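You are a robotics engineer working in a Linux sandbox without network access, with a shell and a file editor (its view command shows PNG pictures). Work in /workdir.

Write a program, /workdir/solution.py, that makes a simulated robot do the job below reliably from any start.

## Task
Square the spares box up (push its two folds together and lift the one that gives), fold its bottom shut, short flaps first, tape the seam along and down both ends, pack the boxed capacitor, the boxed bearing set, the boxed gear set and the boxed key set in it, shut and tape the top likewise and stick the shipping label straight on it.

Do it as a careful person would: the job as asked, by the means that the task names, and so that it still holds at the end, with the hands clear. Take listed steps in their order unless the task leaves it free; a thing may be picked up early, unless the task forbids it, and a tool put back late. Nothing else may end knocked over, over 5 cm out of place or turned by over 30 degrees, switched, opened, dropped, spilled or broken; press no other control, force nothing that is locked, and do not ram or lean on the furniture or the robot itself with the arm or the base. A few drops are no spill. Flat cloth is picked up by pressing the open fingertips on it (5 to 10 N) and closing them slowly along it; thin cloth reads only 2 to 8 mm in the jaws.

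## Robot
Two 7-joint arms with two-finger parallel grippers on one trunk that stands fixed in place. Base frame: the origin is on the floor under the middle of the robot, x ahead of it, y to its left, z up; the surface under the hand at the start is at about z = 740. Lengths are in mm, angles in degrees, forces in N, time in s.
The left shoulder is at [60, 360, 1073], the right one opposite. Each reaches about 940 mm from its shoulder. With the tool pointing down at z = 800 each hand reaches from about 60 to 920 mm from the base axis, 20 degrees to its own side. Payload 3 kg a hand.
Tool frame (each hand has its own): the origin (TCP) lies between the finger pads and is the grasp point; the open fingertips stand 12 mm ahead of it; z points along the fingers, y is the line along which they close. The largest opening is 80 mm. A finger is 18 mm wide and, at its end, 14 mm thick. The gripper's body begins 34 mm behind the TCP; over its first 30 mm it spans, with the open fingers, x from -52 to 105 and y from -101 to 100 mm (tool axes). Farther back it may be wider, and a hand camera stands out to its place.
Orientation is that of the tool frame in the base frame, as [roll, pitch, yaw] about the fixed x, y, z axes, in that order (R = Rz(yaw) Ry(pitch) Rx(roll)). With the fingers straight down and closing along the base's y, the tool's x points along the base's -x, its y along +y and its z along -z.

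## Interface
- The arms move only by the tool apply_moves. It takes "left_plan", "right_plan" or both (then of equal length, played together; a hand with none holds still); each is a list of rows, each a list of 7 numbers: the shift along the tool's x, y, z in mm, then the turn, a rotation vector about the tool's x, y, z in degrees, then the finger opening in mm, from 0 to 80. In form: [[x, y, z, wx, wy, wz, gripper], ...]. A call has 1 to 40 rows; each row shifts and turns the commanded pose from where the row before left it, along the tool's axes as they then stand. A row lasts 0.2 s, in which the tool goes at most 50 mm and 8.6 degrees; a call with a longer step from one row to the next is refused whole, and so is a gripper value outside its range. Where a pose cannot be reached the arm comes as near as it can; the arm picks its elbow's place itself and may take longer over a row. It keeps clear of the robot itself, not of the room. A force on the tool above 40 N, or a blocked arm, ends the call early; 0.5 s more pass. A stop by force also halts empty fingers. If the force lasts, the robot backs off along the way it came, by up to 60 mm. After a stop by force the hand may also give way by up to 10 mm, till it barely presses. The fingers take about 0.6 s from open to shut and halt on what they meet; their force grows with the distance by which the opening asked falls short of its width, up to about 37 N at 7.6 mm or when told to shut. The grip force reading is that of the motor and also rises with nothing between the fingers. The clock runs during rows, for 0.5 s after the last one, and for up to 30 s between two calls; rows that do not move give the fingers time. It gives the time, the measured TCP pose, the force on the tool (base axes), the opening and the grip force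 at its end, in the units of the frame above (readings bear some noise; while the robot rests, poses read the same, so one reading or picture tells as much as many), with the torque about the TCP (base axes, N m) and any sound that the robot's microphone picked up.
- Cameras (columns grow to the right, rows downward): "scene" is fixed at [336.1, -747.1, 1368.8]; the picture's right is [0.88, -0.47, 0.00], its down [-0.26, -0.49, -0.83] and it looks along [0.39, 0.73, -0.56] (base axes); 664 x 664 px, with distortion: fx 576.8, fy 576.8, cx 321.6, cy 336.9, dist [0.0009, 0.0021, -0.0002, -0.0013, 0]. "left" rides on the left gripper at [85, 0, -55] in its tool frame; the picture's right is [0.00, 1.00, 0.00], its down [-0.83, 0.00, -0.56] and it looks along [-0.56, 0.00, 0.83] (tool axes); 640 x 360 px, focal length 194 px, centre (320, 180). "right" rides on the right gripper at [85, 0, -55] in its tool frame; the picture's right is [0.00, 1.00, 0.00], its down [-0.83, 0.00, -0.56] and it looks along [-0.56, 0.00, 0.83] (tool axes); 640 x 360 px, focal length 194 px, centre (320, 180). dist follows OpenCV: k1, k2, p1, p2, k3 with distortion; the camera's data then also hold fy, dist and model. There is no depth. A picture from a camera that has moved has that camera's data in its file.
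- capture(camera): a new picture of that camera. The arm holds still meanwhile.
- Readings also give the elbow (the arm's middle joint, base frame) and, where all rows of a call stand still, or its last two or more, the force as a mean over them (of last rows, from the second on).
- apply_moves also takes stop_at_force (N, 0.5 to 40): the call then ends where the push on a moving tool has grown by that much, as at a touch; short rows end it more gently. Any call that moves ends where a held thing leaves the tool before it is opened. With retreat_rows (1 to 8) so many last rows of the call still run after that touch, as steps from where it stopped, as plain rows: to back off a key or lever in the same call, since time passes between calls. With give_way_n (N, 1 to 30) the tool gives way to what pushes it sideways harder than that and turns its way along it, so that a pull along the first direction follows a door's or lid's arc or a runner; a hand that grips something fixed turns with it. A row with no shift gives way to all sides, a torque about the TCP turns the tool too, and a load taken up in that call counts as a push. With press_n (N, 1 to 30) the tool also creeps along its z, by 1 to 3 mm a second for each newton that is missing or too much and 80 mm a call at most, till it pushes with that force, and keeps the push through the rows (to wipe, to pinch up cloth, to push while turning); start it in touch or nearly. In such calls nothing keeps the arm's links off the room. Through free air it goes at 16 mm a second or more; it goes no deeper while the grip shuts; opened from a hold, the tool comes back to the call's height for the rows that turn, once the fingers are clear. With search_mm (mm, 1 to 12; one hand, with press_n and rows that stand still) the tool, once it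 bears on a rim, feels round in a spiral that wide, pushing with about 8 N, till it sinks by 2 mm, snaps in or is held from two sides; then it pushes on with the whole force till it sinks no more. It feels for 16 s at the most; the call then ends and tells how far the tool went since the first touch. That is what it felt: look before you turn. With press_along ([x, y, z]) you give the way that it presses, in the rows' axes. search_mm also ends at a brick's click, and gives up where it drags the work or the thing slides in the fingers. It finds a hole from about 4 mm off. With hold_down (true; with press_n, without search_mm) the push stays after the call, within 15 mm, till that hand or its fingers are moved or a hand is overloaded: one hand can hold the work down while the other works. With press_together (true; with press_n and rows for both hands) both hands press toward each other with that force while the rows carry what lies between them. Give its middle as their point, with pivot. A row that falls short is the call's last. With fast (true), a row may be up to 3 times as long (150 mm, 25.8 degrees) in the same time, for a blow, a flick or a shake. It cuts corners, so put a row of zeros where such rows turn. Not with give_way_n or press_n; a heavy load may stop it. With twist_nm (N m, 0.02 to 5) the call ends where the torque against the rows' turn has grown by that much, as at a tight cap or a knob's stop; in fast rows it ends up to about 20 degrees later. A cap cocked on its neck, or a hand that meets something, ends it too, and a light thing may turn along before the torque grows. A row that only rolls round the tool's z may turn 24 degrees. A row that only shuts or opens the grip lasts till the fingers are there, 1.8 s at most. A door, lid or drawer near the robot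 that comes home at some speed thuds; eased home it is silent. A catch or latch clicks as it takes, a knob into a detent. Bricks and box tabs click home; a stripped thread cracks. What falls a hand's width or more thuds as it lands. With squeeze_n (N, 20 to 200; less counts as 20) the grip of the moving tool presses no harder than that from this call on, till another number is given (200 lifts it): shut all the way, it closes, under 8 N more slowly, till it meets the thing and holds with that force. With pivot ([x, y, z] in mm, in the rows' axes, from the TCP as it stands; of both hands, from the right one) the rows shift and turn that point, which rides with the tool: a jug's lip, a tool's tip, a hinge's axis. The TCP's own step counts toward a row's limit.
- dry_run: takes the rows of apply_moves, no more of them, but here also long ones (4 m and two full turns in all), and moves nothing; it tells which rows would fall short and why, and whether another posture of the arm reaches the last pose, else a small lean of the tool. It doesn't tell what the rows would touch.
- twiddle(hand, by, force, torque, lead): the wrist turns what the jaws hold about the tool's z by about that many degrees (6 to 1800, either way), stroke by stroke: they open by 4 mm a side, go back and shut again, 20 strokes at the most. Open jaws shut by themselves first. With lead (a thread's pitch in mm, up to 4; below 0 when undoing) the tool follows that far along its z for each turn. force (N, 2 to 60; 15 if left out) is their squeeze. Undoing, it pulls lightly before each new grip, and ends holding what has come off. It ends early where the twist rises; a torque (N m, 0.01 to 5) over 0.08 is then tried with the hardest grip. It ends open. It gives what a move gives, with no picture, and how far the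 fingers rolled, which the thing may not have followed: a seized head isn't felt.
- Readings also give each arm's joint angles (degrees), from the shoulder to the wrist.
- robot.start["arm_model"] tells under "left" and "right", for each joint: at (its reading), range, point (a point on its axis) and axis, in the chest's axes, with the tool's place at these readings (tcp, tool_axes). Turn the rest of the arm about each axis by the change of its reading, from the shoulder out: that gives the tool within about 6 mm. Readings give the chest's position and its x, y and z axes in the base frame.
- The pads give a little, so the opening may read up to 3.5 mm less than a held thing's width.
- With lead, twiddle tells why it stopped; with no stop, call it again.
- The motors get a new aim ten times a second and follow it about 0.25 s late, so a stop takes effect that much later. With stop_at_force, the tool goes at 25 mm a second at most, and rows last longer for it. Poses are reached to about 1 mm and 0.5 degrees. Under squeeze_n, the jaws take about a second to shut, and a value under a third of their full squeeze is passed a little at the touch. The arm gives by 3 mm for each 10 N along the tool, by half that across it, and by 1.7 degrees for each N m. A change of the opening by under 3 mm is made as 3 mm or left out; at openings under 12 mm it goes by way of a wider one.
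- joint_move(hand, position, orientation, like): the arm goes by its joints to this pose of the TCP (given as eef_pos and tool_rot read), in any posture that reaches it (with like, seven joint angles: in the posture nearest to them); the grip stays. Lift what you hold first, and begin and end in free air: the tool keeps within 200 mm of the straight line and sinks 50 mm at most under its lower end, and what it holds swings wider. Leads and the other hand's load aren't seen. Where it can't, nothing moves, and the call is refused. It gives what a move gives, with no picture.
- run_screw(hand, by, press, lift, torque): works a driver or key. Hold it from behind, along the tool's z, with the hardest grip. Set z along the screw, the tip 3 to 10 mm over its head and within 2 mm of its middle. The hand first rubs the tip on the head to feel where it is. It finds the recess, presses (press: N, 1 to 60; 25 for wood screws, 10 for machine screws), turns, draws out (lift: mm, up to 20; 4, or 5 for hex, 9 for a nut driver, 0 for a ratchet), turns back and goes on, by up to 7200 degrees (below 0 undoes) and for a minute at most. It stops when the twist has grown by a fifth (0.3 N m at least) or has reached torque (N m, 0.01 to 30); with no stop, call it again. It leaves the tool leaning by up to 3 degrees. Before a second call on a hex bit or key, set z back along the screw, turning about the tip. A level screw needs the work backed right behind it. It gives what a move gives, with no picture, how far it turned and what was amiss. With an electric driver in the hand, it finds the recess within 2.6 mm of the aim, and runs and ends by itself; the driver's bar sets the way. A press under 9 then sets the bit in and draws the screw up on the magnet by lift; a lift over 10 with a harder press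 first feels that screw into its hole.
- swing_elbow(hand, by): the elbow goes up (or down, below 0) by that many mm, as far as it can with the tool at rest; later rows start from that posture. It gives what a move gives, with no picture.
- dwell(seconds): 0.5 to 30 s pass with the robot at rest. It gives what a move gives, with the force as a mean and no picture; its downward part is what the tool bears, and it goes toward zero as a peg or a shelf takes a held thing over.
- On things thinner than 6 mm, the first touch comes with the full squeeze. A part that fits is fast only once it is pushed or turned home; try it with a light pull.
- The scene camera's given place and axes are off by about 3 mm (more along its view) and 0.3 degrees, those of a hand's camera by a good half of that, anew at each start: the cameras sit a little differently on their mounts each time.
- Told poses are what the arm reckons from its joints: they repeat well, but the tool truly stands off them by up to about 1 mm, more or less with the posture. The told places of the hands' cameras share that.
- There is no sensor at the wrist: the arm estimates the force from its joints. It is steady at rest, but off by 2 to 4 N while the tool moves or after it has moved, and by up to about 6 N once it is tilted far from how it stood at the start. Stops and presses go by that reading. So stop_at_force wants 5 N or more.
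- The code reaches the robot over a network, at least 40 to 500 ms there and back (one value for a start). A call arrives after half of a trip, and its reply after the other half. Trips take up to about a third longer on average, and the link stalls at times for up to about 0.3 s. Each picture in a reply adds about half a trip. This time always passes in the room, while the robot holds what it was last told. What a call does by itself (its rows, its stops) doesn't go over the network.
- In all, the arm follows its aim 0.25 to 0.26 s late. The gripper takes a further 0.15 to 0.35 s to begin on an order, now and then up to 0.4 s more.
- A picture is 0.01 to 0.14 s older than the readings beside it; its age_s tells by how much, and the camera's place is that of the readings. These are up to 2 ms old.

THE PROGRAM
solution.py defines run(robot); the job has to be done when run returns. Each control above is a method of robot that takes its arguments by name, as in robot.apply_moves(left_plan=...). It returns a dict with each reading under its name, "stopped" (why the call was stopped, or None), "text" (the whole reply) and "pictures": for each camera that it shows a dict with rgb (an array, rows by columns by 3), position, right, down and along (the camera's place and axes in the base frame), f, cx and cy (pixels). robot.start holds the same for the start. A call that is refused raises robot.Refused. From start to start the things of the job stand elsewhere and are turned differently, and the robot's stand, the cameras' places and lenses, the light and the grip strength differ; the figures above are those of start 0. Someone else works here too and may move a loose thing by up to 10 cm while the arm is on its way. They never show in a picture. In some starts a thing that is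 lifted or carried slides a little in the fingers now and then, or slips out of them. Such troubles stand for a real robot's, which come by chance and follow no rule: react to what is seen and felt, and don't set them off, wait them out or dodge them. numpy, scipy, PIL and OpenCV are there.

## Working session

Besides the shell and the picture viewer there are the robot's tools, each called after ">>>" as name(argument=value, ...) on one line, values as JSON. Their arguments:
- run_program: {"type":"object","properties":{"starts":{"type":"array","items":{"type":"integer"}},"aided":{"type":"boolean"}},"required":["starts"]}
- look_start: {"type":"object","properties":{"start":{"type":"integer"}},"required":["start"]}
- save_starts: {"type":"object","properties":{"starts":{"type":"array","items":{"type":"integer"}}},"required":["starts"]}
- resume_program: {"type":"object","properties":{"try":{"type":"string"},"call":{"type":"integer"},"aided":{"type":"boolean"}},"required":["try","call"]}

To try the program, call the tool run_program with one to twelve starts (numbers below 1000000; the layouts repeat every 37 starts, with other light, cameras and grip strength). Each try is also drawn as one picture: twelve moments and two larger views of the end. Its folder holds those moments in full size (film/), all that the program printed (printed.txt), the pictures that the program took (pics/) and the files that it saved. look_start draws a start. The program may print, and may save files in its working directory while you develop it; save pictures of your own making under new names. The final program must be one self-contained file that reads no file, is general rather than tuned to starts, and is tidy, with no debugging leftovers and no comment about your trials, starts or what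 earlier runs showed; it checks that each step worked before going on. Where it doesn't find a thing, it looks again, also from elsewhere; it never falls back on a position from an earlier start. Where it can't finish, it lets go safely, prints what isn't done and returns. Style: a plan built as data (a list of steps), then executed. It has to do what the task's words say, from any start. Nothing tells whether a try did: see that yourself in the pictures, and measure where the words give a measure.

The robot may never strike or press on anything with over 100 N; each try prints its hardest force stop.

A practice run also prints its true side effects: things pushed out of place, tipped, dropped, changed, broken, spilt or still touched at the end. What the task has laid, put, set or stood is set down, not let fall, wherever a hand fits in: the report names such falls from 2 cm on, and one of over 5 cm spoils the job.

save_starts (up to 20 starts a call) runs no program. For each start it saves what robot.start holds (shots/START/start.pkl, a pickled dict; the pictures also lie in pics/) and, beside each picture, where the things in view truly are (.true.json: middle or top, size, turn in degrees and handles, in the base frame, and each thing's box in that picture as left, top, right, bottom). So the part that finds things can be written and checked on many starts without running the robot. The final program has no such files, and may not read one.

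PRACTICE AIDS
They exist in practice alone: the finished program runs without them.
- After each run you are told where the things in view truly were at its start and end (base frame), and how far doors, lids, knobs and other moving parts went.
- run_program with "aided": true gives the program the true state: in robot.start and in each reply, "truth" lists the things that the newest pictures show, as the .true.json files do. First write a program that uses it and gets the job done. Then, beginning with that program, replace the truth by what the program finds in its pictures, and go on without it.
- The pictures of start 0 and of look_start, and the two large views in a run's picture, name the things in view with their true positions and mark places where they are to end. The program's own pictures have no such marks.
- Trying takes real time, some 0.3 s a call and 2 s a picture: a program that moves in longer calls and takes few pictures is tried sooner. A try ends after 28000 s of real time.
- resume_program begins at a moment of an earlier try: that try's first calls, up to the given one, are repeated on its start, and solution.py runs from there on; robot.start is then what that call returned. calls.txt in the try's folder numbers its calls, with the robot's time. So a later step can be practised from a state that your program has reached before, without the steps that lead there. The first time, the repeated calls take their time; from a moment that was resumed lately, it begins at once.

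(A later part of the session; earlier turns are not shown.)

>>> resume_program(try="075_start56", call=117, aided=true)

```text
start 56: the program ran to its end; ended at 563 s after 133 calls; force stops 0; side effects: none; picture: runs/077_start56/film.png
truly, at the start (base frame, mm): spares box middle [604.0, -53.0, 742.0], turned -108.0 degrees; boxed capacitor middle [739.0, 405.0, 767.0], turned 145.0 degrees; spares box inside top [562.0, -39.0, 818.0], turned -108.0 degrees; boxed bearing set middle [656.0, 464.0, 766.0], turned 150.0 degrees; boxed gear set middle [681.0, 318.0, 769.0], turned 140.0 degrees; boxed key set middle [593.0, 368.0, 765.0], turned 156.0 degrees; shipping label middle [837.0, -269.0, 815.0], turned -90.0 degrees; picking board middle [668.0, 386.0, 746.0], turned 148.0 degrees; spares box back wall middle [558.0, -196.0, 751.0], turned to 178.0 degrees (shut 90.0, open 0.0); spares box back top flap middle [643.0, -223.0, 751.0], turned to 0.0 degrees (shut 90.0, open 0.0); spares box right wall middle [548.0, -229.0, 744.0], turned to 2.0 degrees (shut 90.0, open 0.0); spares box right top flap middle [629.0, -255.0, 744.0], turned to -0.0 degrees (shut 90.0, open 0.0); spares box front top flap middle [689.0, -80.0, 742.0], turned to 0.0 degrees (shut 90.0, open 0.0); spares box back bottom flap middle [474.0, -169.0, 751.0], turned to 0.0 degrees (shut 90.0, open 0.0); spares box left wall middle [615.0, -19.0, 748.0], turned to 2.0 degrees (shut 90.0, open 0.0); spares box left top flap middle [696.0, -45.0, 748.0], turned to 0.0 degrees (shut 90.0, open 0.0)
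truly, at the end (base frame, mm): spares box middle [516.0, 56.0, 866.0], turned 1.0 degrees; boxed capacitor middle [739.0, 405.0, 767.0], turned 145.0 degrees; spares box inside top [515.0, 133.0, 911.0], turned 1.0 degrees; boxed bearing set middle [656.0, 464.0, 766.0], turned 150.0 degrees; boxed gear set middle [681.0, 318.0, 769.0], turned 140.0 degrees; boxed key set middle [593.0, 368.0, 765.0], turned 156.0 degrees; shipping label middle [837.0, -269.0, 815.0], turned -90.0 degrees; spares box left bottom flap middle [442.0, 132.0, 915.0], turned to 87.3 degrees (shut 90.0, open 0.0); spares box left wall middle [403.0, 131.0, 866.0], turned to 89.7 degrees (shut 90.0, open 0.0); spares box back bottom flap middle [515.0, 180.0, 941.0], turned to 51.7 degrees (shut 90.0, open 0.0); spares box front bottom flap middle [516.0, 86.0, 940.0], turned to 52.4 degrees (shut 90.0, open 0.0); spares box back wall middle [515.0, 210.0, 866.0], turned to 90.3 degrees (shut 90.0, open 0.0); spares box right bottom flap middle [589.0, 134.0, 915.0], turned to 87.2 degrees (shut 90.0, open 0.0); spares box left top flap middle [403.0, 131.0, 782.0], turned to 0.0 degrees (shut 90.0, open 0.0); spares box front top flap middle [516.0, 56.0, 778.0], turned to 0.3 degrees (shut 90.0, open 0.0); spares box right wall middle [627.0, 135.0, 866.0], turned to 89.7 degrees (shut 90.0, open 0.0)
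truly, parts that move: spares box back wall turns from 90 (shut) to 0 (open) degrees: 178 at the start, 90.2 to 178 on the way, 90.3 at the end; spares box back top flap turns from 90 (shut) to 0 (open) degrees: 0 at the start, 0 to 1 on the way, 1 at the end; spares box right wall turns from 90 (shut) to 0 (open) degrees: 2 at the start, 2 to 89.8 on the way, 89.7 at the end; spares box right top flap turns from 90 (shut) to 0 (open) degrees: -0 at the start, -1 to -0 on the way, -1 at the end; spares box front top flap turns from 90 (shut) to 0 (open) degrees: 0 at the start, 0 to 1.3 on the way, 0.3 at the end; spares box back bottom flap turns from 90 (shut) to 0 (open) degrees: 0 at the start, 0 to 52.4 on the way, 51.7 at the end; spares box left wall turns from 90 (shut) to 0 (open) degrees: 2 at the start, 2 to 89.8 on the way, 89.7 at the end; spares box left top flap turns from 90 (shut) to 0 (open) degrees: 0 at the start, 0 to 0 on the way, 0 at the end
  @127 est [912. -19. 144.] [-98.  24.   0.] [997.5 -83.9 872.9] true [[999.0, -87.0, 873.0]] 144.0 90
  @144 est [912. -20. 144.] [-96.  24.   0.] [998.  -84.  872.7] true [[999.0, -87.0, 873.0]] 144.0 90
  @160 est [851. -45. 143.] [-100.   47.    0.] [903.1 -88.6 909.5] true [[905.0, -90.0, 908.0]] 145.0 90
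exp: the hand missed the tape gun
  @179 est [851. -45. 143.] [-101.   47.    0.] [903.1 -88.4 909.7] true [[905.0, -90.0, 908.0]] 145.0 90
exp: the hand missed the tape gun
  @199 est [852. -45. 143.] [-101.   48.   -0.] [903.4 -88.3 910.2] true [[905.0, -90.0, 908.0]] 145.0 90
exp: the hand missed the tape gun
  @218 est [852. -46. 143.] [-100.   48.    0.] [903.5 -88.4 909.8] true [[905.0, -90.0, 908.0]] 145.0 90
exp: the hand missed the tape gun
  @238 est [851. -46. 143.] [-100.   47.    0.] [903.2 -88.5 909.5] true [[905.0, -90.0, 908.0]] 145.0 90
exp: the hand missed the tape gun
FAILED 8@93 exp t563 e[-0.7 2.3 0.1] [90 90 54 56]/89.7 [87 87 52 52]
```

```bash
cd /workdir && ls && cat dev/build.sh && wc -l src/*.py && grep -n "take" runs/077_start56/log.txt | tail -30
```

```text
dev
pics
runs
shots
solution.py
src
start0
v
#!/bin/bash
# build.sh final | build.sh dev [stop=99] [tries=3] [resume_run resume_step] [extra.py]
cd /workdir; cat src/*.py > solution.py
if [ "$1" != final ]; then
  cat dev/harness.py >> solution.py
  R=None; [ -n "$4" ] && [ "$4" != - ] && R="('$4',$5)" && python3 -c "
import pickle,glob; d=(glob.glob('/workdir/runs/$4')+glob.glob('/workdir/runs/$4_*'))[0]; print('resume',d.split('/')[-1],'call',pickle.load(open(d+'/state_$5.pkl','rb'))['n'])"
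  echo "DEV_STOP=${2:-99}; DEV_TRIES=${3:-3}; DEV_RESUME=$R" >> solution.py
  [ -n "$6" ] && cat $6 >> solution.py
fi
python3 -c "import ast;ast.parse(open('solution.py').read())"; python3 -m pyflakes solution.py 2>/dev/null | head
  204 src/10_head.py
  119 src/20_shapes.py
  222 src/30_vision.py
  264 src/40_arms.py
  303 src/50_scene.py
  244 src/60_box.py
   68 src/70_flaps.py
  300 src/75_tape.py
  132 src/80_pack.py
   92 src/85_label.py
   84 src/90_plan.py
 2032 total
241:162 t371.1 apply_moves take:892<right_gun:1551<return_gun:1566 | l [ 470.   339.7 1099.9] F[-0.7  0.1  0.2] w80.0 | r [885.8 -77.3 886.1] F[-0.2 -0.8  2.6] w65.9
242:163 t372.7 apply_moves grip:738<take:894<right_gun:1551 | l [ 470.1  339.7 1099.8] F[-0.5 -0.1  0.2] w80.0 | r [885.7 -77.  886.1] F[ 0.3 -0.7  2.2] w38.4
332:181 t414.4 apply_moves take:892<right_gun:1551<return_gun:1566 | l [ 470.3  339.8 1099.9] F[0.2 0.3 0.3] w80.0 | r [885.3 -76.9 886.6] F[ 0.  -0.8  2. ] w65.9
333:182 t416.0 apply_moves grip:738<take:894<right_gun:1551 | l [ 470.3  339.9 1100. ] F[0.1 0.4 0.3] w80.0 | r [885.3 -76.8 887. ] F[-0.1 -0.6  2.1] w38.4
424:201 t459.3 apply_moves take:892<right_gun:1551<return_gun:1566 | l [ 470.4  340.4 1100.2] F[ 0.5  0.6 -1. ] w80.0 | r [886.4 -77.4 886.6] F[ 0.9 -1.2  0.6] w65.9
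425:202 t460.9 apply_moves grip:738<take:894<right_gun:1551 | l [ 470.5  340.4 1100.1] F[ 0.6  0.5 -1.1] w80.0 | r [886.4 -77.3 886.7] F[ 1.5 -1.   0.9] w38.1
515:220 t502.3 apply_moves take:892<right_gun:1551<return_gun:1566 | l [ 470.2  339.8 1099.9] F[0.  0.5 0.3] w80.0 | r [885.7 -77.4 886.9] F[ 1.1 -1.8  0.9] w65.9
516:221 t503.9 apply_moves grip:738<take:894<right_gun:1551 | l [ 470.3  339.8 1099.9] F[0.1 0.6 0.2] w80.0 | r [885.9 -77.3 886.5] F[ 1.5 -1.3  0.7] w38.1
607:240 t546.6 apply_moves take:892<right_gun:1551<return_gun:1566 | l [ 470.2  339.  1099.4] F[-0.4 -0.2 -1.2] w80.0 | r [886.  -77.  886.4] F[ 0.3 -0.2  1.1] w65.9
608:241 t548.2 apply_moves grip:738<take:894<right_gun:1551 | l [ 470.3  339.1 1099.3] F[-0.4 -0.2 -1.1] w80.0 | r [886.2 -76.8 886.3] F[ 0.7 -0.2  1. ] w38.4
```

```bash
cd /workdir && cat src/75_tape.py
```

```text
# ---------------------------------------------------------------------------- taping

def gun_grip(gun, lift=0.0, ahead=0.0, opening=None):
    return gun.at(GUN_GRIP[0] + ahead, GUN_GRIP[1], GUN_MID - 2 + lift), tool(-Z, -gun.u), opening


def resting_place(bench, gun):
    """Where the gun goes after use: where it lay, or just beside that if the hand needs the room for the label."""
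    feeder = bench.places[FEEDER.name]
    along, across, _ = feeder.local(gun.at(*GUN_HUB))
    shift = np.clip(across + 95, 0, bench.gun_leeway) * (along > -280)
    bench.gun_leeway -= shift
    return Frame(*(gun.at() - shift * feeder.v)[:2], gun.yaw)


def take_gun(bench):
    """Grip the handle right behind the roll, where the gun's weight twists it least."""
    gun = bench.see(GUN, "right", lambda gun: [gun_grip(gun, 130, 20, 80), gun_grip(gun)])
    bench.gun_home = bench.gun_home or resting_place(bench, gun)
    bench.arms.go("right", gun_grip(gun, 55, -8, 56), step=25)
    bench.take("right", GUN.name, [gun_grip(gun, 0, -8), gun_grip(gun, 0, 1)],
               Load(HANDLE_WIDTH, gun_grip(bench.gun_home)), 200)


def handle_pixels(arms):
    """How wide the held gun's handle looks; it grows as the handle rises toward the camera."""
    red = arms.look("right").red()[170] > 0.5
    return max(1, sum(np.minimum.accumulate(half).sum() for half in (red[320:], red[319::-1])))


def match_gun(views, near):
    """Place, tumble and quality of the gun that fits some views best, near a point."""
    starts = [Frame(*near[:2], yaw) for yaw in (0, 90, 180, 270)]
    evidence = [(view, view.red()) for view in views]
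    place, quality = best(fit(evidence, GUN_RED, start, (130, 130), 45, 9) for start in starts)
    if quality > 0.55:
        return refine(evidence, lambda: GUN_RED, place)[0].moved(*GUN_HUB), ON_ITS_SIDE, quality
    evidence, found = [(view, view.gun()) for view in views], []
    tumbles = [Tumble(roll, pitch, 3) for roll, pitch in product((0, 90, 180, -90), (-10, 15, 45))]
    guesses = [(tumble, *fit(evidence, tumble.shape, start.moved(60), (110, 110), 45, 14))
               for tumble, start in product(tumbles, starts)]
    for tumble, place, _ in sorted(guesses, key=lambda guess: -guess[-1])[:6]:
        place, angles, quality = refine(evidence, lambda *angles: Tumble(*angles).shape, place, astuple(tumble), 7)
        tumble = Tumble(*angles)
        found.append((place, tumble, quality * fit(evidence, tumble.shape, place, (0, 0), 0, 2)[1]))
    return best(found)


def find_fallen_gun(bench):
    """Search the table for the gun's red, and look at that from the two sides on which the box hides least of it."""
    def reds(view):
        return [blob for blob in blobs(view, view.red(), 50, 900)
                if -30 < blob[0] - bench.edge < 700 and -680 < blob[1] < 200 and not bench.box.holds(blob, 200, 130)]

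    def hindrance(view, blob):
        sight = np.linspace(blob, view.points(view.pixels(blob), bench.mid + REACH_OF_FLAPS), 10)
        return sum(bench.box.holds(point, 260, 190) for point in sight)

    for x, y in LOOKOUTS:
        lookout = bench.views_from(x, y, 410)["right"]
        for blob in reds(lookout)[:1]:
            views = bench.views_of(Frame(*blob[:2], 0), 350)[::-1] + [lookout]
            views = sorted(views, key=partial(hindrance, blob=blob))[:2]
            place, tumble, quality = match_gun(views, (reds(views[0]) + [blob])[0])
            if quality > 0.2:
                bench.arms.park("left")
                return place, tumble
    raise Trouble("the tape gun is not to be seen")


def roll_holds(bench, place, tumble):
    """Ways to get hold of the fallen gun's roll, with their costs: shut fingers on its top, or open ones astride it."""
    roll, face = place.place(tumble.place(np.vstack(GUN_ROLL))), turn(Z, place.yaw) @ tumble.axes[:, 2]
    away, inward = unit(place.at() - bench.box.at()), unit((SHOULDER["right"] - place.at()) * (1, 1, 0))
    top = roll[roll[:, 2] > roll[:, 2].max() - 4]
    middle, rim = top.mean(axis=0), top[np.argmax(top @ inward)]
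    holds = [(tips_at(middle, leaning(away, 15), away, 0), 0)]
    holds += [(tips_at((middle + 2 * rim) / 3, leaning(inward, lean), -inward, 0), 3) for lean in (25, 35, 45, 55)]
    if abs(face[2]) < 0.4:
        near = unit(np.cross(face, Z) * (np.cross(face, Z) @ inward))
        holds += [(backed(tips_at(roll.mean(axis=0), leaning(near, lean), -near), 30, 80), lean - 45) for lean in (0, 15)]
    return holds


def drag_gun(bench, place, tumble):
    """Draw the fallen gun toward easy reach, off the box and the feeder. If the box bars the way, it goes aside first."""
    def comfort(spot):
        return (min(spot.distance(bench.box), 330) + min(spot.distance(bench.places[FEEDER.name]), 200)
                - 2 * max(span("right", spot.at(up=50), -Z) - 560, 0) - 0.3 * spot.distance(bench.gun_home))

    arms, (hold, clearance) = bench.arms, bench.easiest("right", roll_holds(bench, place, tumble))
    if clearance < 0 and shove_box(bench, bench.spot_aside(place.at())):
        return
    if clearance < -15:
        raise Trouble("the way to the tape gun is barred")
    way = max((replace(place, yaw=yaw).moved(130) for yaw in range(0, 360, 15)), key=comfort).at() - place.at()
    astride = hold[2] > 0
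    arms.travel({"right": reachable("right", shifted(hold, 50 * Z, hold[2]))})
    with suppress(Refusal):
        arms.go("right", shifted(hold, 25 * Z), shifted(hold, 0 if astride else -20 * Z), step=4, stop_at_force=10)
    if astride:
        arms.grip(["right"], 0, squeeze_n=200)
    start = shifted(arms.aim["right"], (5 if astride else -4) * Z)
    arms.go("right", shifted(start, 0.03 * way), shifted(start, way), step=8)
    arms.grip(["right"], hold[2])
    arms.go("right", shifted(start, way + 50 * Z), step=15)


def right_gun(bench, place, tumble):
    """Take the fallen gun by its handle and set it down at its place, a quarter turn nearer to its proper side."""
    nose, left, up = (turn(Z, place.yaw) @ tumble.axes).T
    along = -42 if up[2] > 0.8 else -62
    handle = place.place(tumble.place((along, GUN_GRIP[1], GUN_MID)))
    inward, options = unit((SHOULDER["right"] - handle) * (1, 1, 0)), []
    for lean in (0, 15, 30):
        fingers = leaning(inward, lean)
        axes = tool(fingers - nose * (fingers @ nose), -nose)
        options.append((raised((handle, axes, None), 16 + 42 * abs(axes[2, 1])), lean / 3))
    grip, clearance = bench.easiest("right", options)
    if clearance < -5 or span("right", grip[0], grip[1][:, 2]) > FAR + 15:
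        return drag_gun(bench, place, tumble)
    quarter = round(np.degrees(np.arctan2(-grip[1][:, 2] @ left, -grip[1][:, 2] @ np.cross(nose, left))) / 90) % 4
    tilt, height = ((0, GUN_MID), (-38, 52), (78, 94), (38, 80))[quarter]
    home = bench.gun_home
    lay = home.at(along, GUN_GRIP[1], height), turn(home.u, tilt) @ tool(-Z, -home.u), None
    bench.arms.travel({"right": backed(grip, 70, (HANDLE_WIDTH, HANDLE_HEIGHT)[quarter % 2] + 32)})
    bench.take("right", GUN.name, [grip], Load((HANDLE_WIDTH + HANDLE_HEIGHT) / 2, lay, 11), 200)
    bench.arms.go("right", reachable("right", shifted(grip, 120 * Z)), step=15)
    bench.carry_back("right")


def return_gun(bench):
    """If the gun has left the hand on its way, fetch it and lay it on its side again."""
    for _ in range(8):
        if not bench.gun_home:
            return
        place, tumble = find_fallen_gun(bench)
        gun = place.moved(-GUN_HUB[0], -GUN_HUB[1]).facing(bench.gun_home.yaw, 360)
        if tumble == ON_ITS_SIDE and gun.distance(bench.gun_home) < 30 and abs(gun.yaw - bench.gun_home.yaw) < 15:
            bench.places[GUN.name], bench.gun_home = gun, None
        else:
            right_gun(bench, place, tumble)
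    if bench.gun_home:
        raise Trouble("the tape gun does not come to lie on its side")


def is_gun_back(bench):
    return bench.gun_home is None


class Strip:
    """One strip of tape: up the far end, along the seam and down the near end of the box.

    The right hand leads the gun's roller a little into the card, and the arm's give makes the pressure.
    The left hand holds the long flaps shut. A weak grip holds the gun flatter at the near end, where the push
    would else twist it out of the jaws.
    """

    END, TOP = HALF_LONG + CARD + ROLLER, LONG_HINGE + CARD + ROLLER
    STEEP, SHALLOW = 100, 36
    LEVER = np.array([GUN_GRIP[0] - GUN_ROLLER[0], GUN_ROLLER[1] - GUN_GRIP[1], 0.0])

    def __init__(self, bench):
        self.arms, self.box, self.mid = bench.arms, bench.box.facing(0), bench.mid
        self.aside = self.box.at(60, -300, CLEAR), tool(self.box.v, -self.box.u), None
        self.lead, self.droop, self.flat = np.zeros(3), 0.0, self.SHALLOW - 16 * bench.weakness
        self.unloaded, self.started = None, False

    def roller(self, along, up, pitch):
        axes = tool(self.box.v, Z * sin(pitch) - self.box.u * cos(pitch))
        return self.box.at(along, 0, self.mid + up) + self.lead - axes @ self.LEVER, axes @ turn(Y, -self.droop), None

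    def roll(self, *places, **options):
        self.arms.go("right", *[self.roller(*place) for place in places], **options)

    def hover(self, *places):
        """Move free of the card, and note what the arm feels there."""
        self.roll(*places, step=6, rest=2)
        self.unloaded = self.arms.force("right")

    def lay(self, places, normal, push, give):
        """Roll through places, leading the roller so deep that it pushes with a force (give is in mm per N).

        Where the handle begins to prise the jaws apart, the roller pushes as hard as the grip allows.
        Tape is heard to come off the roll at every second place at least; where it is not, the push is raised.
        """
        arms, felt, silent = self.arms, 0.0, 1
        for place in places:
            silent += 1
            for _ in range(7 if felt < push / 2 else 2 if silent < 2 else 4):
                width = arms.width("right")
                self.roll(place, step=6, rest=3)
                if arms.heard("rip"):
                    self.started, silent = True, 0
                felt, prised = (arms.force("right") - self.unloaded) @ normal, arms.width("right") > width + 0.25
                firm = prised or felt > 0.78 * push
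                push += 0.8 * (silent > 1 and firm and not prised)
                self.lead -= normal * np.clip((push - felt) * give, -4, 4)
                if firm and silent < 2:
                    break
            if (felt < 1.5 and not prised) or abs(self.lead @ normal) > 28:
                raise Trouble("the roller does not bear on the box")

    def astride(self, up, across=0.0, opening=None):
        return tips_at(self.box.at(-60, across, self.mid + LID + up), leaning(-self.box.u, 10), -self.box.u, opening)

    def beside(self, up, along=20.0, across=57.0):
        return tips_at(self.box.at(along, across, self.mid + LID + up), leaning(self.box.v, 33), self.box.v, 70)

    def shut_flaps(self):
        self.arms.travel({"left": self.astride(110, opening=78), "right": parked("right")})
        self.arms.go("left", self.astride(28), step=15)
        self.arms.go("left", self.astride(14, opening=60), step=5)
        self.arms.go("left", self.astride(-3), step=3)

    def bring_gun(self):
        """Take the gun to the far end, and make up for what its nose has sunk in the jaws by then."""
        arms = self.arms
        level = handle_pixels(arms)
        arms.go("right", shifted(arms.aim["right"], 150 * Z), step=15)
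        arms.go("right", self.aside, self.roller(150, 105, self.STEEP - 8), spin=6, step=30)
        self.droop = CAMERA_ELEVATION * (1 - level / handle_pixels(arms))
        if abs(self.droop) > 24:
            raise Trouble("the tape gun has turned in the hand")
        self.roll((150, 105, self.STEEP - 8), (143, 25, self.STEEP), spin=6, step=30)

    def far_end(self):
        self.hover((self.END + 10, 9, self.STEEP))
        self.lay([(self.END, up, self.STEEP) for up in steps(9, 46, 13)], self.box.u, 5.3, 1.0)
        self.hover((self.END + 4, 56, self.STEEP), (self.END + 4, self.TOP + 7, self.STEEP),
                   (HALF_LONG + 3, self.TOP + 7, self.STEEP))
        if not self.started:
            raise Trouble("the tape does not take")

    def seam(self):
        def places(*alongs):
            return [(along, self.TOP, np.interp(along, [-95, 60], [self.SHALLOW, self.STEEP])) for along in alongs]

        self.lay(places(HALF_LONG + 3, 90, 65), Z, 8, 0.35)
        self.arms.go("left", self.astride(30), self.astride(40, 120), self.beside(40, 0, 100), self.beside(15), step=25)
        self.arms.go("left", self.beside(-3), step=4, rest=2)
        self.lead = Z * self.lead[2]
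        self.lay(places(*steps(45, -106, 20)), Z, 7, 0.4)

    def near_end(self):
        self.roll((-106, self.TOP + 8, self.SHALLOW), (-self.END - 12, self.TOP + 8, self.SHALLOW), step=6)
        self.lead += 4 * Z
        self.hover((-self.END - 12, self.TOP, self.flat), (-self.END - 12, 45, self.flat))
        self.lay([(-self.END, up, self.flat) for up in steps(45, 13, 12)], -self.box.u, 5.3, 1.0)

    def cut(self):
        """Draw the gun away and tip it, so that the tape parts on its blade."""
        self.roll((-self.END - 12, 13, self.flat), step=5)
        self.lead *= 0
        self.roll((-150, 25, 45), (-155, 70, 48), step=20)

    def withdraw(self):
        arms = self.arms
        position, axes, _ = arms.aim["right"]
        low = self.mid + 140 - self.box.local(position + axes @ self.LEVER)[2]
        arms.go("right", shifted(arms.aim["right"], max(0, low) * Z), step=25)
        arms.go("left", shifted(arms.aim["left"], 45 * Z), self.beside(120, 0, 200), step=30)
        arms.go("right", self.aside, spin=6, step=35)


def tape_seam(bench):
    if bench.gun_home:
        return_gun(bench)
        bench.see_box()
    shove_box(bench, bench.station)
    strip = Strip(bench)
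    strip.shut_flaps()
    take_gun(bench)
    try:
        for stage in (strip.bring_gun, strip.far_end, strip.seam, strip.near_end, strip.cut):
            stage()
    finally:
        strip.withdraw()
    bench.put_back("right")
    bench.places[GUN.name], bench.gun_home = bench.gun_home, None


def is_taped(bench):
    """Tape shows on both sides of the seam, all along it and well down both ends."""
    arms, lid = bench.arms, bench.mid + LID
    bench.see_box(short=(90,), right=(55, 90), left=(55, 90))
    box = bench.box.facing(0)
    for hand, other in (HANDS, HANDS[::-1]):
        end = -SIDE[hand] * (HALF_LONG + CARD)
        arms.park(other)
        view, = arms.peer({hand: (box.at(1.3 * end, SIDE[hand] * 15, lid + 115), tool(-Z, end * box.u), 80)})
        line = [(along, lid) for along in steps(0, 0.95 * end, 10)] + [(end, lid - down) for down in steps(10, 40, 5)]
        warmth = view.read(view.warmth, box.place([
            [(along, across, up) for across in (-10, 10, -48, 48)] for along, up in line]))
        if not np.nanmin(warmth[:, :2].mean(axis=1)) > np.nanmedian(warmth[:, 2:]) + 0.22:
            return False
    arms.park(hand)
    return True
```

```bash
cd /workdir && cat src/10_head.py src/40_arms.py
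```

```text
"""Set up a folding box, pack four boxed parts in it, tape it shut and label it.

The job is the list PLAN at the end of this file. Every step looks before it acts, checks its
result and is tried again if the check fails. Lengths are in mm, angles in degrees.
"""
from contextlib import suppress
from dataclasses import astuple, dataclass, replace
from functools import partial
from itertools import product

import cv2
import numpy as np
from scipy.ndimage import map_coordinates
from scipy.optimize import least_squares
from scipy.spatial.transform import Rotation

X, Y, Z = np.eye(3)
HANDS = ("left", "right")
SIDE = {"left": 1, "right": -1}
TABLE = 740.0
TIP = 12.0                      # the fingertips stand this far ahead of the TCP
CLEAR = 320.0                   # at this height above the table a hand passes over everything
NEAR, FAR = 230.0, 690.0        # a wrist works with ease between these distances from its shoulder
SHOULDER = {hand: np.array([60.0, 360.0 * SIDE[hand], 1073.0]) for hand in HANDS}
PARK = {"left": np.array([470.0, 340.0, 1100.0]), "right": np.array([470.0, -440.0, 1100.0])}
LOOKOUTS = ((470, -50), (600, -130), (600, 100), (400, 0))

# The hand as balls: their middles in the tool frame, and their radii.
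HAND = np.array([(0, -42, 0, 12), (0, 42, 0, 12), (0, -82, -54, 22), (0, 82, -54, 22), (0, -82, -88, 22), (0, 82, -88, 22),
                 (88, 0, -62, 19), (-37, 0, -60, 18), (0, 0, -140, 46), (0, 0, -200, 50)])
FOREARM = 55.0
CAMERA_ELEVATION = 33.0         # seen from the TCP, the hand's camera stands this far above the tool's x

# The box: half sizes to the inner faces, and heights above the middle of its walls.
HALF_LONG, HALF_WIDE, CARD = 110.0, 75.0, 3.5
LONG_HINGE, SHORT_HINGE, FLAP = 50.5, 47.0, 77.0
LID = 52.5                      # outer face of shut flaps
REACH_OF_FLAPS = LONG_HINGE + FLAP
HALF_FLAT = HALF_LONG + HALF_WIDE

# The tape gun, lying on its side: along it from its middle, and to its left.
GUN_GRIP, GUN_ROLLER, GUN_HUB = (-30.0, -18.0), (142.0, -52.0), (36.0, 9.0)
GUN_MID, ROLLER = 30.0, 12.5
HANDLE_WIDTH, HANDLE_HEIGHT = 22.0, 34.0

LABEL_LONG, LABEL_WIDE, LABEL_HEIGHT = 114.0, 76.0, 75.0
LABEL_ACROSS = -32.0            # the label goes on the front flap, as the leaflet shows
BOARD_SIZE = (200.0, 220.0, 12.0)
PACKING_YAW = -30.0

# Colours as log(red / green) and log(blue / green), with the grey of the hand at zero.
COLOUR = {
    "grey": (0.0, 0.0), "table": (-0.13, -0.02), "card": (0.17, -0.27), "tape": (0.42, -0.78),
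    "red": (0.9, -0.1), "blue": (-0.42, 0.45), "green": (-0.54, -0.42), "orange": (0.62, -0.74),
    "slate": (-0.08, 0.14),
}


@dataclass(frozen=True)
class Part:
    """A boxed part, and the quarter of the box's floor that it goes to."""
    name: str
    colour: str
    size: tuple
    along: int
    across: int


PARTS = (
    Part("capacitor", "blue", (62, 42, 30), 1, 1),
    Part("bearing set", "green", (52, 40, 28), 1, -1),
    Part("gear set", "orange", (66, 48, 34), -1, 1),
    Part("key set", "red", (58, 36, 26), -1, -1),
)


class Trouble(Exception):
    """A step did not go as it should."""


class Refusal(Trouble):
    """The robot would not make a move."""


class Loss(Trouble):
    """The jaws have lost touch with what was between them."""


# ---------------------------------------------------------------------------- geometry

def sin(degrees):
    return np.sin(np.radians(degrees))


def cos(degrees):
    return np.cos(np.radians(degrees))


def unit(vector):
    return vector / np.linalg.norm(vector, axis=-1, keepdims=True)


def wrap(degrees, period=360.0):
    return (degrees + period / 2) % period - period / 2


def ramp(value, low, high):
    return np.clip((value - low) / (high - low), 0.0, 1.0)


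def best(findings):
    """Of some tuples that end in a quality, the one with the highest."""
    return max(findings, key=lambda finding: finding[-1])


def turn(axis, degrees):
    return Rotation.from_rotvec(unit(axis) * degrees, degrees=True).as_matrix()


def steps(start, end, size):
    """Even values from start to end, at most size apart."""
    return np.linspace(start, end, int(abs(end - start) / size) + 2)


def tool(fingers, camera):
    """Tool axes with the fingers along one direction and the camera toward the other."""
    z = unit(fingers)
    x = unit(camera - z * (camera @ z))
    return np.column_stack([x, np.cross(z, x), z])


def leaning(toward, degrees):
    """Direction of the fingers of an upright hand whose wrist leans toward one side."""
    return -Z * cos(degrees) - toward * sin(degrees)


def tips_at(point, fingers, camera, opening=None):
    """The waypoint that puts the fingertips at a point."""
    axes = tool(fingers, camera)
    return point - TIP * axes[:, 2], axes, opening


def shifted(waypoint, by=0.0, opening=None):
    return waypoint[0] + by, waypoint[1], opening


def backed(waypoint, by, opening=None):
    """A waypoint, drawn back along the fingers."""
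    return shifted(waypoint, -by * waypoint[1][:, 2], opening)


def raised(waypoint, height):
    """A waypoint, lifted to a height above the table if it is lower."""
    return shifted(waypoint, Z * max(0.0, TABLE + height - waypoint[0][2]), waypoint[2])


def parked(hand):
    return PARK[hand], tool(-Z, SIDE[hand] * Y), None


@dataclass(frozen=True)
class Frame:
    """A place on the table with a heading; u points along it and v to its left."""
    x: float
    y: float
    yaw: float

    @property
    def u(self):
        return np.array([cos(self.yaw), sin(self.yaw), 0.0])

    @property
    def v(self):
        return np.cross(Z, self.u)

    def at(self, along=0.0, across=0.0, up=0.0):
        return np.array([self.x, self.y, TABLE + up]) + self.u * along + self.v * across

    def place(self, points):
        return self.at() + np.asarray(points, float) @ np.array([self.u, self.v, Z])

    def local(self, points):
        return (points - self.at()) @ np.array([self.u, self.v, Z]).T

    def moved(self, along=0.0, across=0.0, by=0.0):
        x, y, _ = self.at(along, across)
        return Frame(x, y, self.yaw + by)

    def facing(self, yaw, period=180.0):
        """The same place, with the equivalent heading that is nearest to yaw."""
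        return replace(self, yaw=yaw + wrap(self.yaw - yaw, period))

    def toward(self, other, share):
        a, b = np.array(astuple(self)), np.array(astuple(other.facing(self.yaw, 360)))
        return Frame(*(a + (b - a) * share))

    def holds(self, points, length, width):
        """Whether points lie over an oblong about this place."""
        return bool(np.all(np.abs(self.local(points)[..., :2]) < (length / 2, width / 2)))

    def distance(self, other):
        return np.hypot(self.x - other.x, self.y - other.y)


# ---------------------------------------------------------------------------- moving
# A waypoint is (TCP position, tool axes, finger opening or None to keep it).

def angle_between(axes, other):
    return np.degrees(Rotation.from_matrix(axes.T @ other).magnitude())


def pieces(start, goal, step, spin):
    """Into how many pieces the way between two waypoints falls, at most step mm and spin degrees each."""
    return int(max(np.linalg.norm(goal[0] - start[0]) / step, angle_between(start[1], goal[1]) / spin) - 1e-6) + 1


def span(hand, position, fingers):
    """How far the wrist is from the shoulder, for a place of the TCP and a direction of the fingers."""
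    offset = position - SHOULDER[hand]
    ahead = offset @ fingers
    return np.hypot(np.linalg.norm(offset - ahead * fingers) - 88, ahead - 207)


def reachable(hand, waypoint):
    """A waypoint, shifted toward the shoulder or away from it into easy reach."""
    position, axes, opening = waypoint
    outward = unit((position - 207 * axes[:, 2] - SHOULDER[hand]) * (1, 1, 0))
    for _ in range(3):
        length = span(hand, position, axes[:, 2])
        position = position + outward * (np.clip(length, NEAR, FAR) - length)
    return position, axes, opening


class ArmModel:
    """Kinematics of one arm, to choose postures that leave room in every joint."""

    EASY, LEEWAY = np.array([10, 10, 5, 120, 0, 65, -45]), np.array([80, 60, 60, 80, 120, 100, 200])
    USUAL = [(10, 10, 5, 120, 0, 65, roll) for roll in (20, -70, -160, 100)]
    UNUSUAL = [(10 - out, 30, out, 120, wrist, 30, roll)
               for out, wrist, roll in product((-40, 0, 40), (-120, 0, 120), (-150, -40, 70))]

    def __init__(self, start, hand):
        model, chest = start["arm_model"][hand], np.array(start["chest position"])
        self.zero, (self.low, self.high) = np.array(model["at"]), np.array(model["range"]).T
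        self.points, self.axes = model["point"] + chest, unit(np.array(model["axis"]))
        self.tcp, self.tool = model["tcp"] + chest, np.array(model["tool_axes"]).T

    def forward(self, joints):
        """Tool position and axes, their Jacobian, and the places of the joints."""
        turns = Rotation.from_rotvec(self.axes * (joints - self.zero)[:, None], degrees=True).as_matrix()
        rotation, shift, points, axes = np.eye(3), np.zeros(3), [], []
        for point, axis, own in zip(self.points, self.axes, turns):
            points.append(rotation @ point + shift)
            axes.append(rotation @ axis)
            shift, rotation = shift + rotation @ (point - own @ point), rotation @ own
        tcp = rotation @ self.tcp + shift
        return tcp, rotation @ self.tool, np.hstack([np.cross(axes, tcp - points) / 300, axes]).T, points

    def solve(self, waypoint, joints, easing=20):
        """Joint angles for a waypoint near the given ones, and by how much they miss it.

        For some rounds, the joints also ease away from their ends.
        """
        for count in range(easing + 10):
            tcp, axes, jacobian, _ = self.forward(joints)
            miss = np.r_[(waypoint[0] - tcp) / 300, Rotation.from_matrix(waypoint[1] @ axes.T).as_rotvec()]
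            inverse = jacobian.T @ np.linalg.inv(jacobian @ jacobian.T + 1e-4 * np.eye(6))
            relief = -0.1 * ((2 * joints - self.low - self.high) / (self.high - self.low)) ** 7 * (count < easing)
            change = inverse @ miss + relief - inverse @ jacobian @ relief
            size = np.abs(change).max()
            joints = np.clip(joints + np.degrees(change) * min(1, 0.3 / (size + 1e-9)), self.low, self.high)
            if size < 2e-3:
                break
        return joints, 300 * np.linalg.norm(miss)

    def follow(self, joints, path):
        """Go through a path with the least motion of the joints, as the robot does.

        Returns the last joint angles, and how much the arm had to strain and how awkward it was on average.
        """
        places = list(path[:1])
        for start, goal in zip(path, path[1:]):
            twist = Rotation.from_matrix(start[1].T @ goal[1]).as_rotvec()
            places += [(start[0] + (goal[0] - start[0]) * share, start[1] @ Rotation.from_rotvec(twist * share).as_matrix())
                       for share in np.linspace(0, 1, pieces(start, goal, 45, 8) + 1)[1:]]
        strain, awkwardness = 0.0, 0.0
        for place in places:
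            before, (joints, miss) = joints, self.solve(place, joints, 1)
            room = min((joints - self.low).min(), (self.high - joints).min(), joints[3] - 30)
            _, _, jacobian, points = self.forward(joints)
            from_trunk = np.linalg.norm(np.linspace(*points[3:5], 5)[:, :2], axis=1).min()
            excesses = (10 * (miss - 1), (12 - room) / 2, (np.abs(joints - before).max() - 20) / 4, (190 - from_trunk) / 5,
                        50 * (0.15 - np.linalg.svd(jacobian, compute_uv=False)[-1]))
            strain = max(strain, np.maximum(excesses, 0).sum())
            awkwardness += np.sum(((joints - self.EASY) / self.LEEWAY) ** 2) / len(places)
            if strain > 500:
                break
        return joints, strain, awkwardness

    def effort(self, joints, way, work):
        """How hard it is to go along a way from some joint angles, and then through the waypoints of the work."""
        joints, strain, _ = self.follow(joints, way)
        return strain if strain > 500 else strain + sum(self.follow(joints, work)[1:])

    def posture(self, way, work, enough=3.0):
        """The joint angles with which to begin a way, so that it and the work take least effort; and that effort."""
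        found = []
        for seeds in (self.USUAL, self.UNUSUAL):
            for seed in seeds:
                joints, miss = self.solve(way[0], np.array(seed, float))
                if all(np.abs(joints - other).max() > 15 for other, _ in found):
                    found.append((joints, self.effort(joints, way, work) if miss < 2 else 1000 + miss))
            if any(effort < enough for _, effort in found):
                break
        return min(found, key=lambda option: option[1])


class Arms:
    """Both arms: their readings, their cameras and moves through waypoints."""

    def __init__(self, robot):
        self.robot, self.reply = robot, robot.start
        self.models = {hand: ArmModel(robot.start, hand) for hand in HANDS}
        self.grey = {hand: hand_grey(robot.start["pictures"][hand]) for hand in HANDS}
        self.aim = {hand: (*self.pose(hand), 80.0) for hand in HANDS}
        self.headroom = CLEAR

    def pose(self, hand):
        axes = Rotation.from_euler("xyz", self.reply[f"{hand}_tool_rot"], degrees=True).as_matrix()
        return np.array(self.reply[f"{hand}_eef_pos"], float), axes

    def force(self, hand):
        return np.array(self.reply[f"{hand}_ft_force"], float)

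    def width(self, hand):
        return self.reply[f"{hand}_width"]

    def joints(self, hand):
        return np.array(self.reply[f"{hand}_joint angles"], float)

    def heard(self, sound):
        return sound in str(self.reply.get("heard"))

    def look(self, hand):
        return View(self.robot.capture(camera=hand)["pictures"][hand], self.grey[hand], self.width(hand))

    def wait(self, seconds):
        self.reply = self.robot.dwell(seconds=seconds)

    def rows(self, paths, step, spin):
        """Rows that take the hands through paths of equal length, and the last waypoints."""
        now, rows = {hand: self.aim[hand] for hand in paths}, {hand: [] for hand in paths}
        for goals in zip(*paths.values()):
            count = max(pieces(now[hand], goal, step, spin) for hand, goal in zip(paths, goals))
            for hand, goal in zip(paths, goals):
                position, axes, opening = now[hand]
                opening = opening if goal[2] is None else float(goal[2])
                twist = Rotation.from_matrix(axes.T @ goal[1]).as_rotvec(degrees=True) / count
                for _ in range(count):
                    rows[hand].append([*(axes.T @ (goal[0] - position) / count).tolist(), *twist.tolist(), opening])
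                    axes = axes @ Rotation.from_rotvec(twist, degrees=True).as_matrix()
                now[hand] = (goal[0], goal[1], opening)
        return rows, now

    def move(self, paths, step=45, spin=8, rest=0, **options):
        """Follow paths with at most step mm and spin degrees a row, then rest for some rows.

        With stop_at_force it tells whether something was touched; any other stop is trouble.
        """
        rows, ends = self.rows(paths, step, spin)
        for hand in rows:
            rows[hand] += [[0.0] * 6 + [ends[hand][2]]] * rest
        for first in range(0, len(rows[hand]), 40):
            plans = {f"{hand}_plan": rows[hand][first:first + 40] for hand in rows}
            try:
                self.reply = self.robot.apply_moves(**plans, **options)
                stop, refusal = self.reply["stopped"], "out of reach" if "out of reach" in self.reply["text"] else None
            except self.robot.Refused as error:
                stop, refusal = None, error
            if stop or refusal:
                self.aim.update({hand: (*self.pose(hand), rows[hand][first][6]) for hand in paths})
                if stop and "force" in stop and "stop_at_force" in options:
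                    return True
                kind = Refusal if not stop else Loss if "left the tool" in stop else Trouble
                raise kind(f"the {' and the '.join(paths)} hand stopped ({stop or refusal})")
        self.aim.update(ends)
        return False

    def go(self, hand, *waypoints, **options):
        return self.move({hand: waypoints}, **options)

    def both(self, path, **options):
        """Move each hand through the waypoints that a function gives for it."""
        return self.move({hand: path(hand) for hand in HANDS}, **options)

    def grip(self, hands, opening, **options):
        self.move({hand: [shifted(self.aim[hand], opening=opening)] for hand in hands}, rest=2, **options)

    def over(self, hand, waypoint):
        return reachable(hand, raised(waypoint, self.headroom))

    def is_low(self, hand):
        return self.aim[hand][0][2] < TABLE + self.headroom - 3

    def rise(self, hands):
        paths = {hand: [self.over(hand, self.aim[hand])] for hand in hands if self.is_low(hand)}
        if paths:
            self.move(paths)

    def swing(self, hand, waypoint, like):
        position, axes, _ = waypoint
        try:
            self.reply = self.robot.joint_move(
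                hand=hand, position=position.tolist(), like=like.tolist(),
                orientation=Rotation.from_matrix(axes).as_euler("xyz", degrees=True).tolist())
        except self.robot.Refused as refusal:
            raise Refusal(f"the {hand} arm cannot swing round ({refusal})") from None
        arrived = not self.reply["stopped"]
        self.aim[hand] = (*((position, axes) if arrived else self.pose(hand)), self.aim[hand][2])
        if not arrived:
            raise Trouble(f"the {hand} arm stopped ({self.reply['stopped']})")

    def cross(self, goals):
        self.move({hand: [self.over(hand, self.aim[hand]), self.over(hand, goal), goal] for hand, goal in goals.items()})
        self.aim.update({hand: (self.pose(hand)[0], *self.aim[hand][1:]) for hand in goals})

    def travel(self, goals, ahead=lambda hand: []):
        """Take hands up, over everything on the table and down to their goals.

        An arm swings into another posture on the way if that suits the goal and the waypoints ahead of it better.
        Where the robot refuses the way, the hands go one by one by way of their parking places.
        """
        def plan(hand, via):
            return via, *self.models[hand].posture([via, self.over(hand, goals[hand]), goals[hand]], [goals[hand], *ahead(hand)])

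        try:
            for hand, goal in goals.items():
                aim, about = self.aim[hand], angle_between(self.aim[hand][1], goal[1]) > 120
                direct = np.inf if about else self.models[hand].effort(
                    self.joints(hand), [aim, self.over(hand, aim), self.over(hand, goal), goal], [goal, *ahead(hand)])
                if direct > 2:
                    via, joints, effort = plan(hand, self.over(hand, shifted(goal, SIDE[hand] * 70 * Y)))
                    if effort + 1 < direct:
                        self.rise(goals)
                        self.swing(hand, via, joints)
            self.cross(goals)
        except Refusal:
            for hand in goals:
                with suppress(Refusal):
                    self.go(hand, self.over(hand, self.aim[hand]), self.over(hand, (PARK[hand], *self.aim[hand][1:])))
            for hand, goal in goals.items():
                with suppress(Refusal):
                    self.swing(hand, *plan(hand, self.over(hand, (PARK[hand], *goal[1:])))[:2])
                self.cross({hand: goal})

    def travel_both(self, goal, **ahead):
        self.travel({hand: goal(hand) for hand in HANDS}, **ahead)

    def park(self, *hands):
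        self.travel({hand: parked(hand) for hand in hands})

    def peer(self, goals, **ahead):
        """Pictures from some hands at their goals, or from as near to these as they come."""
        with suppress(Refusal):
            self.travel({hand: reachable(hand, goal) for hand, goal in goals.items()}, **ahead)
        return [self.look(hand) for hand in goals]
```

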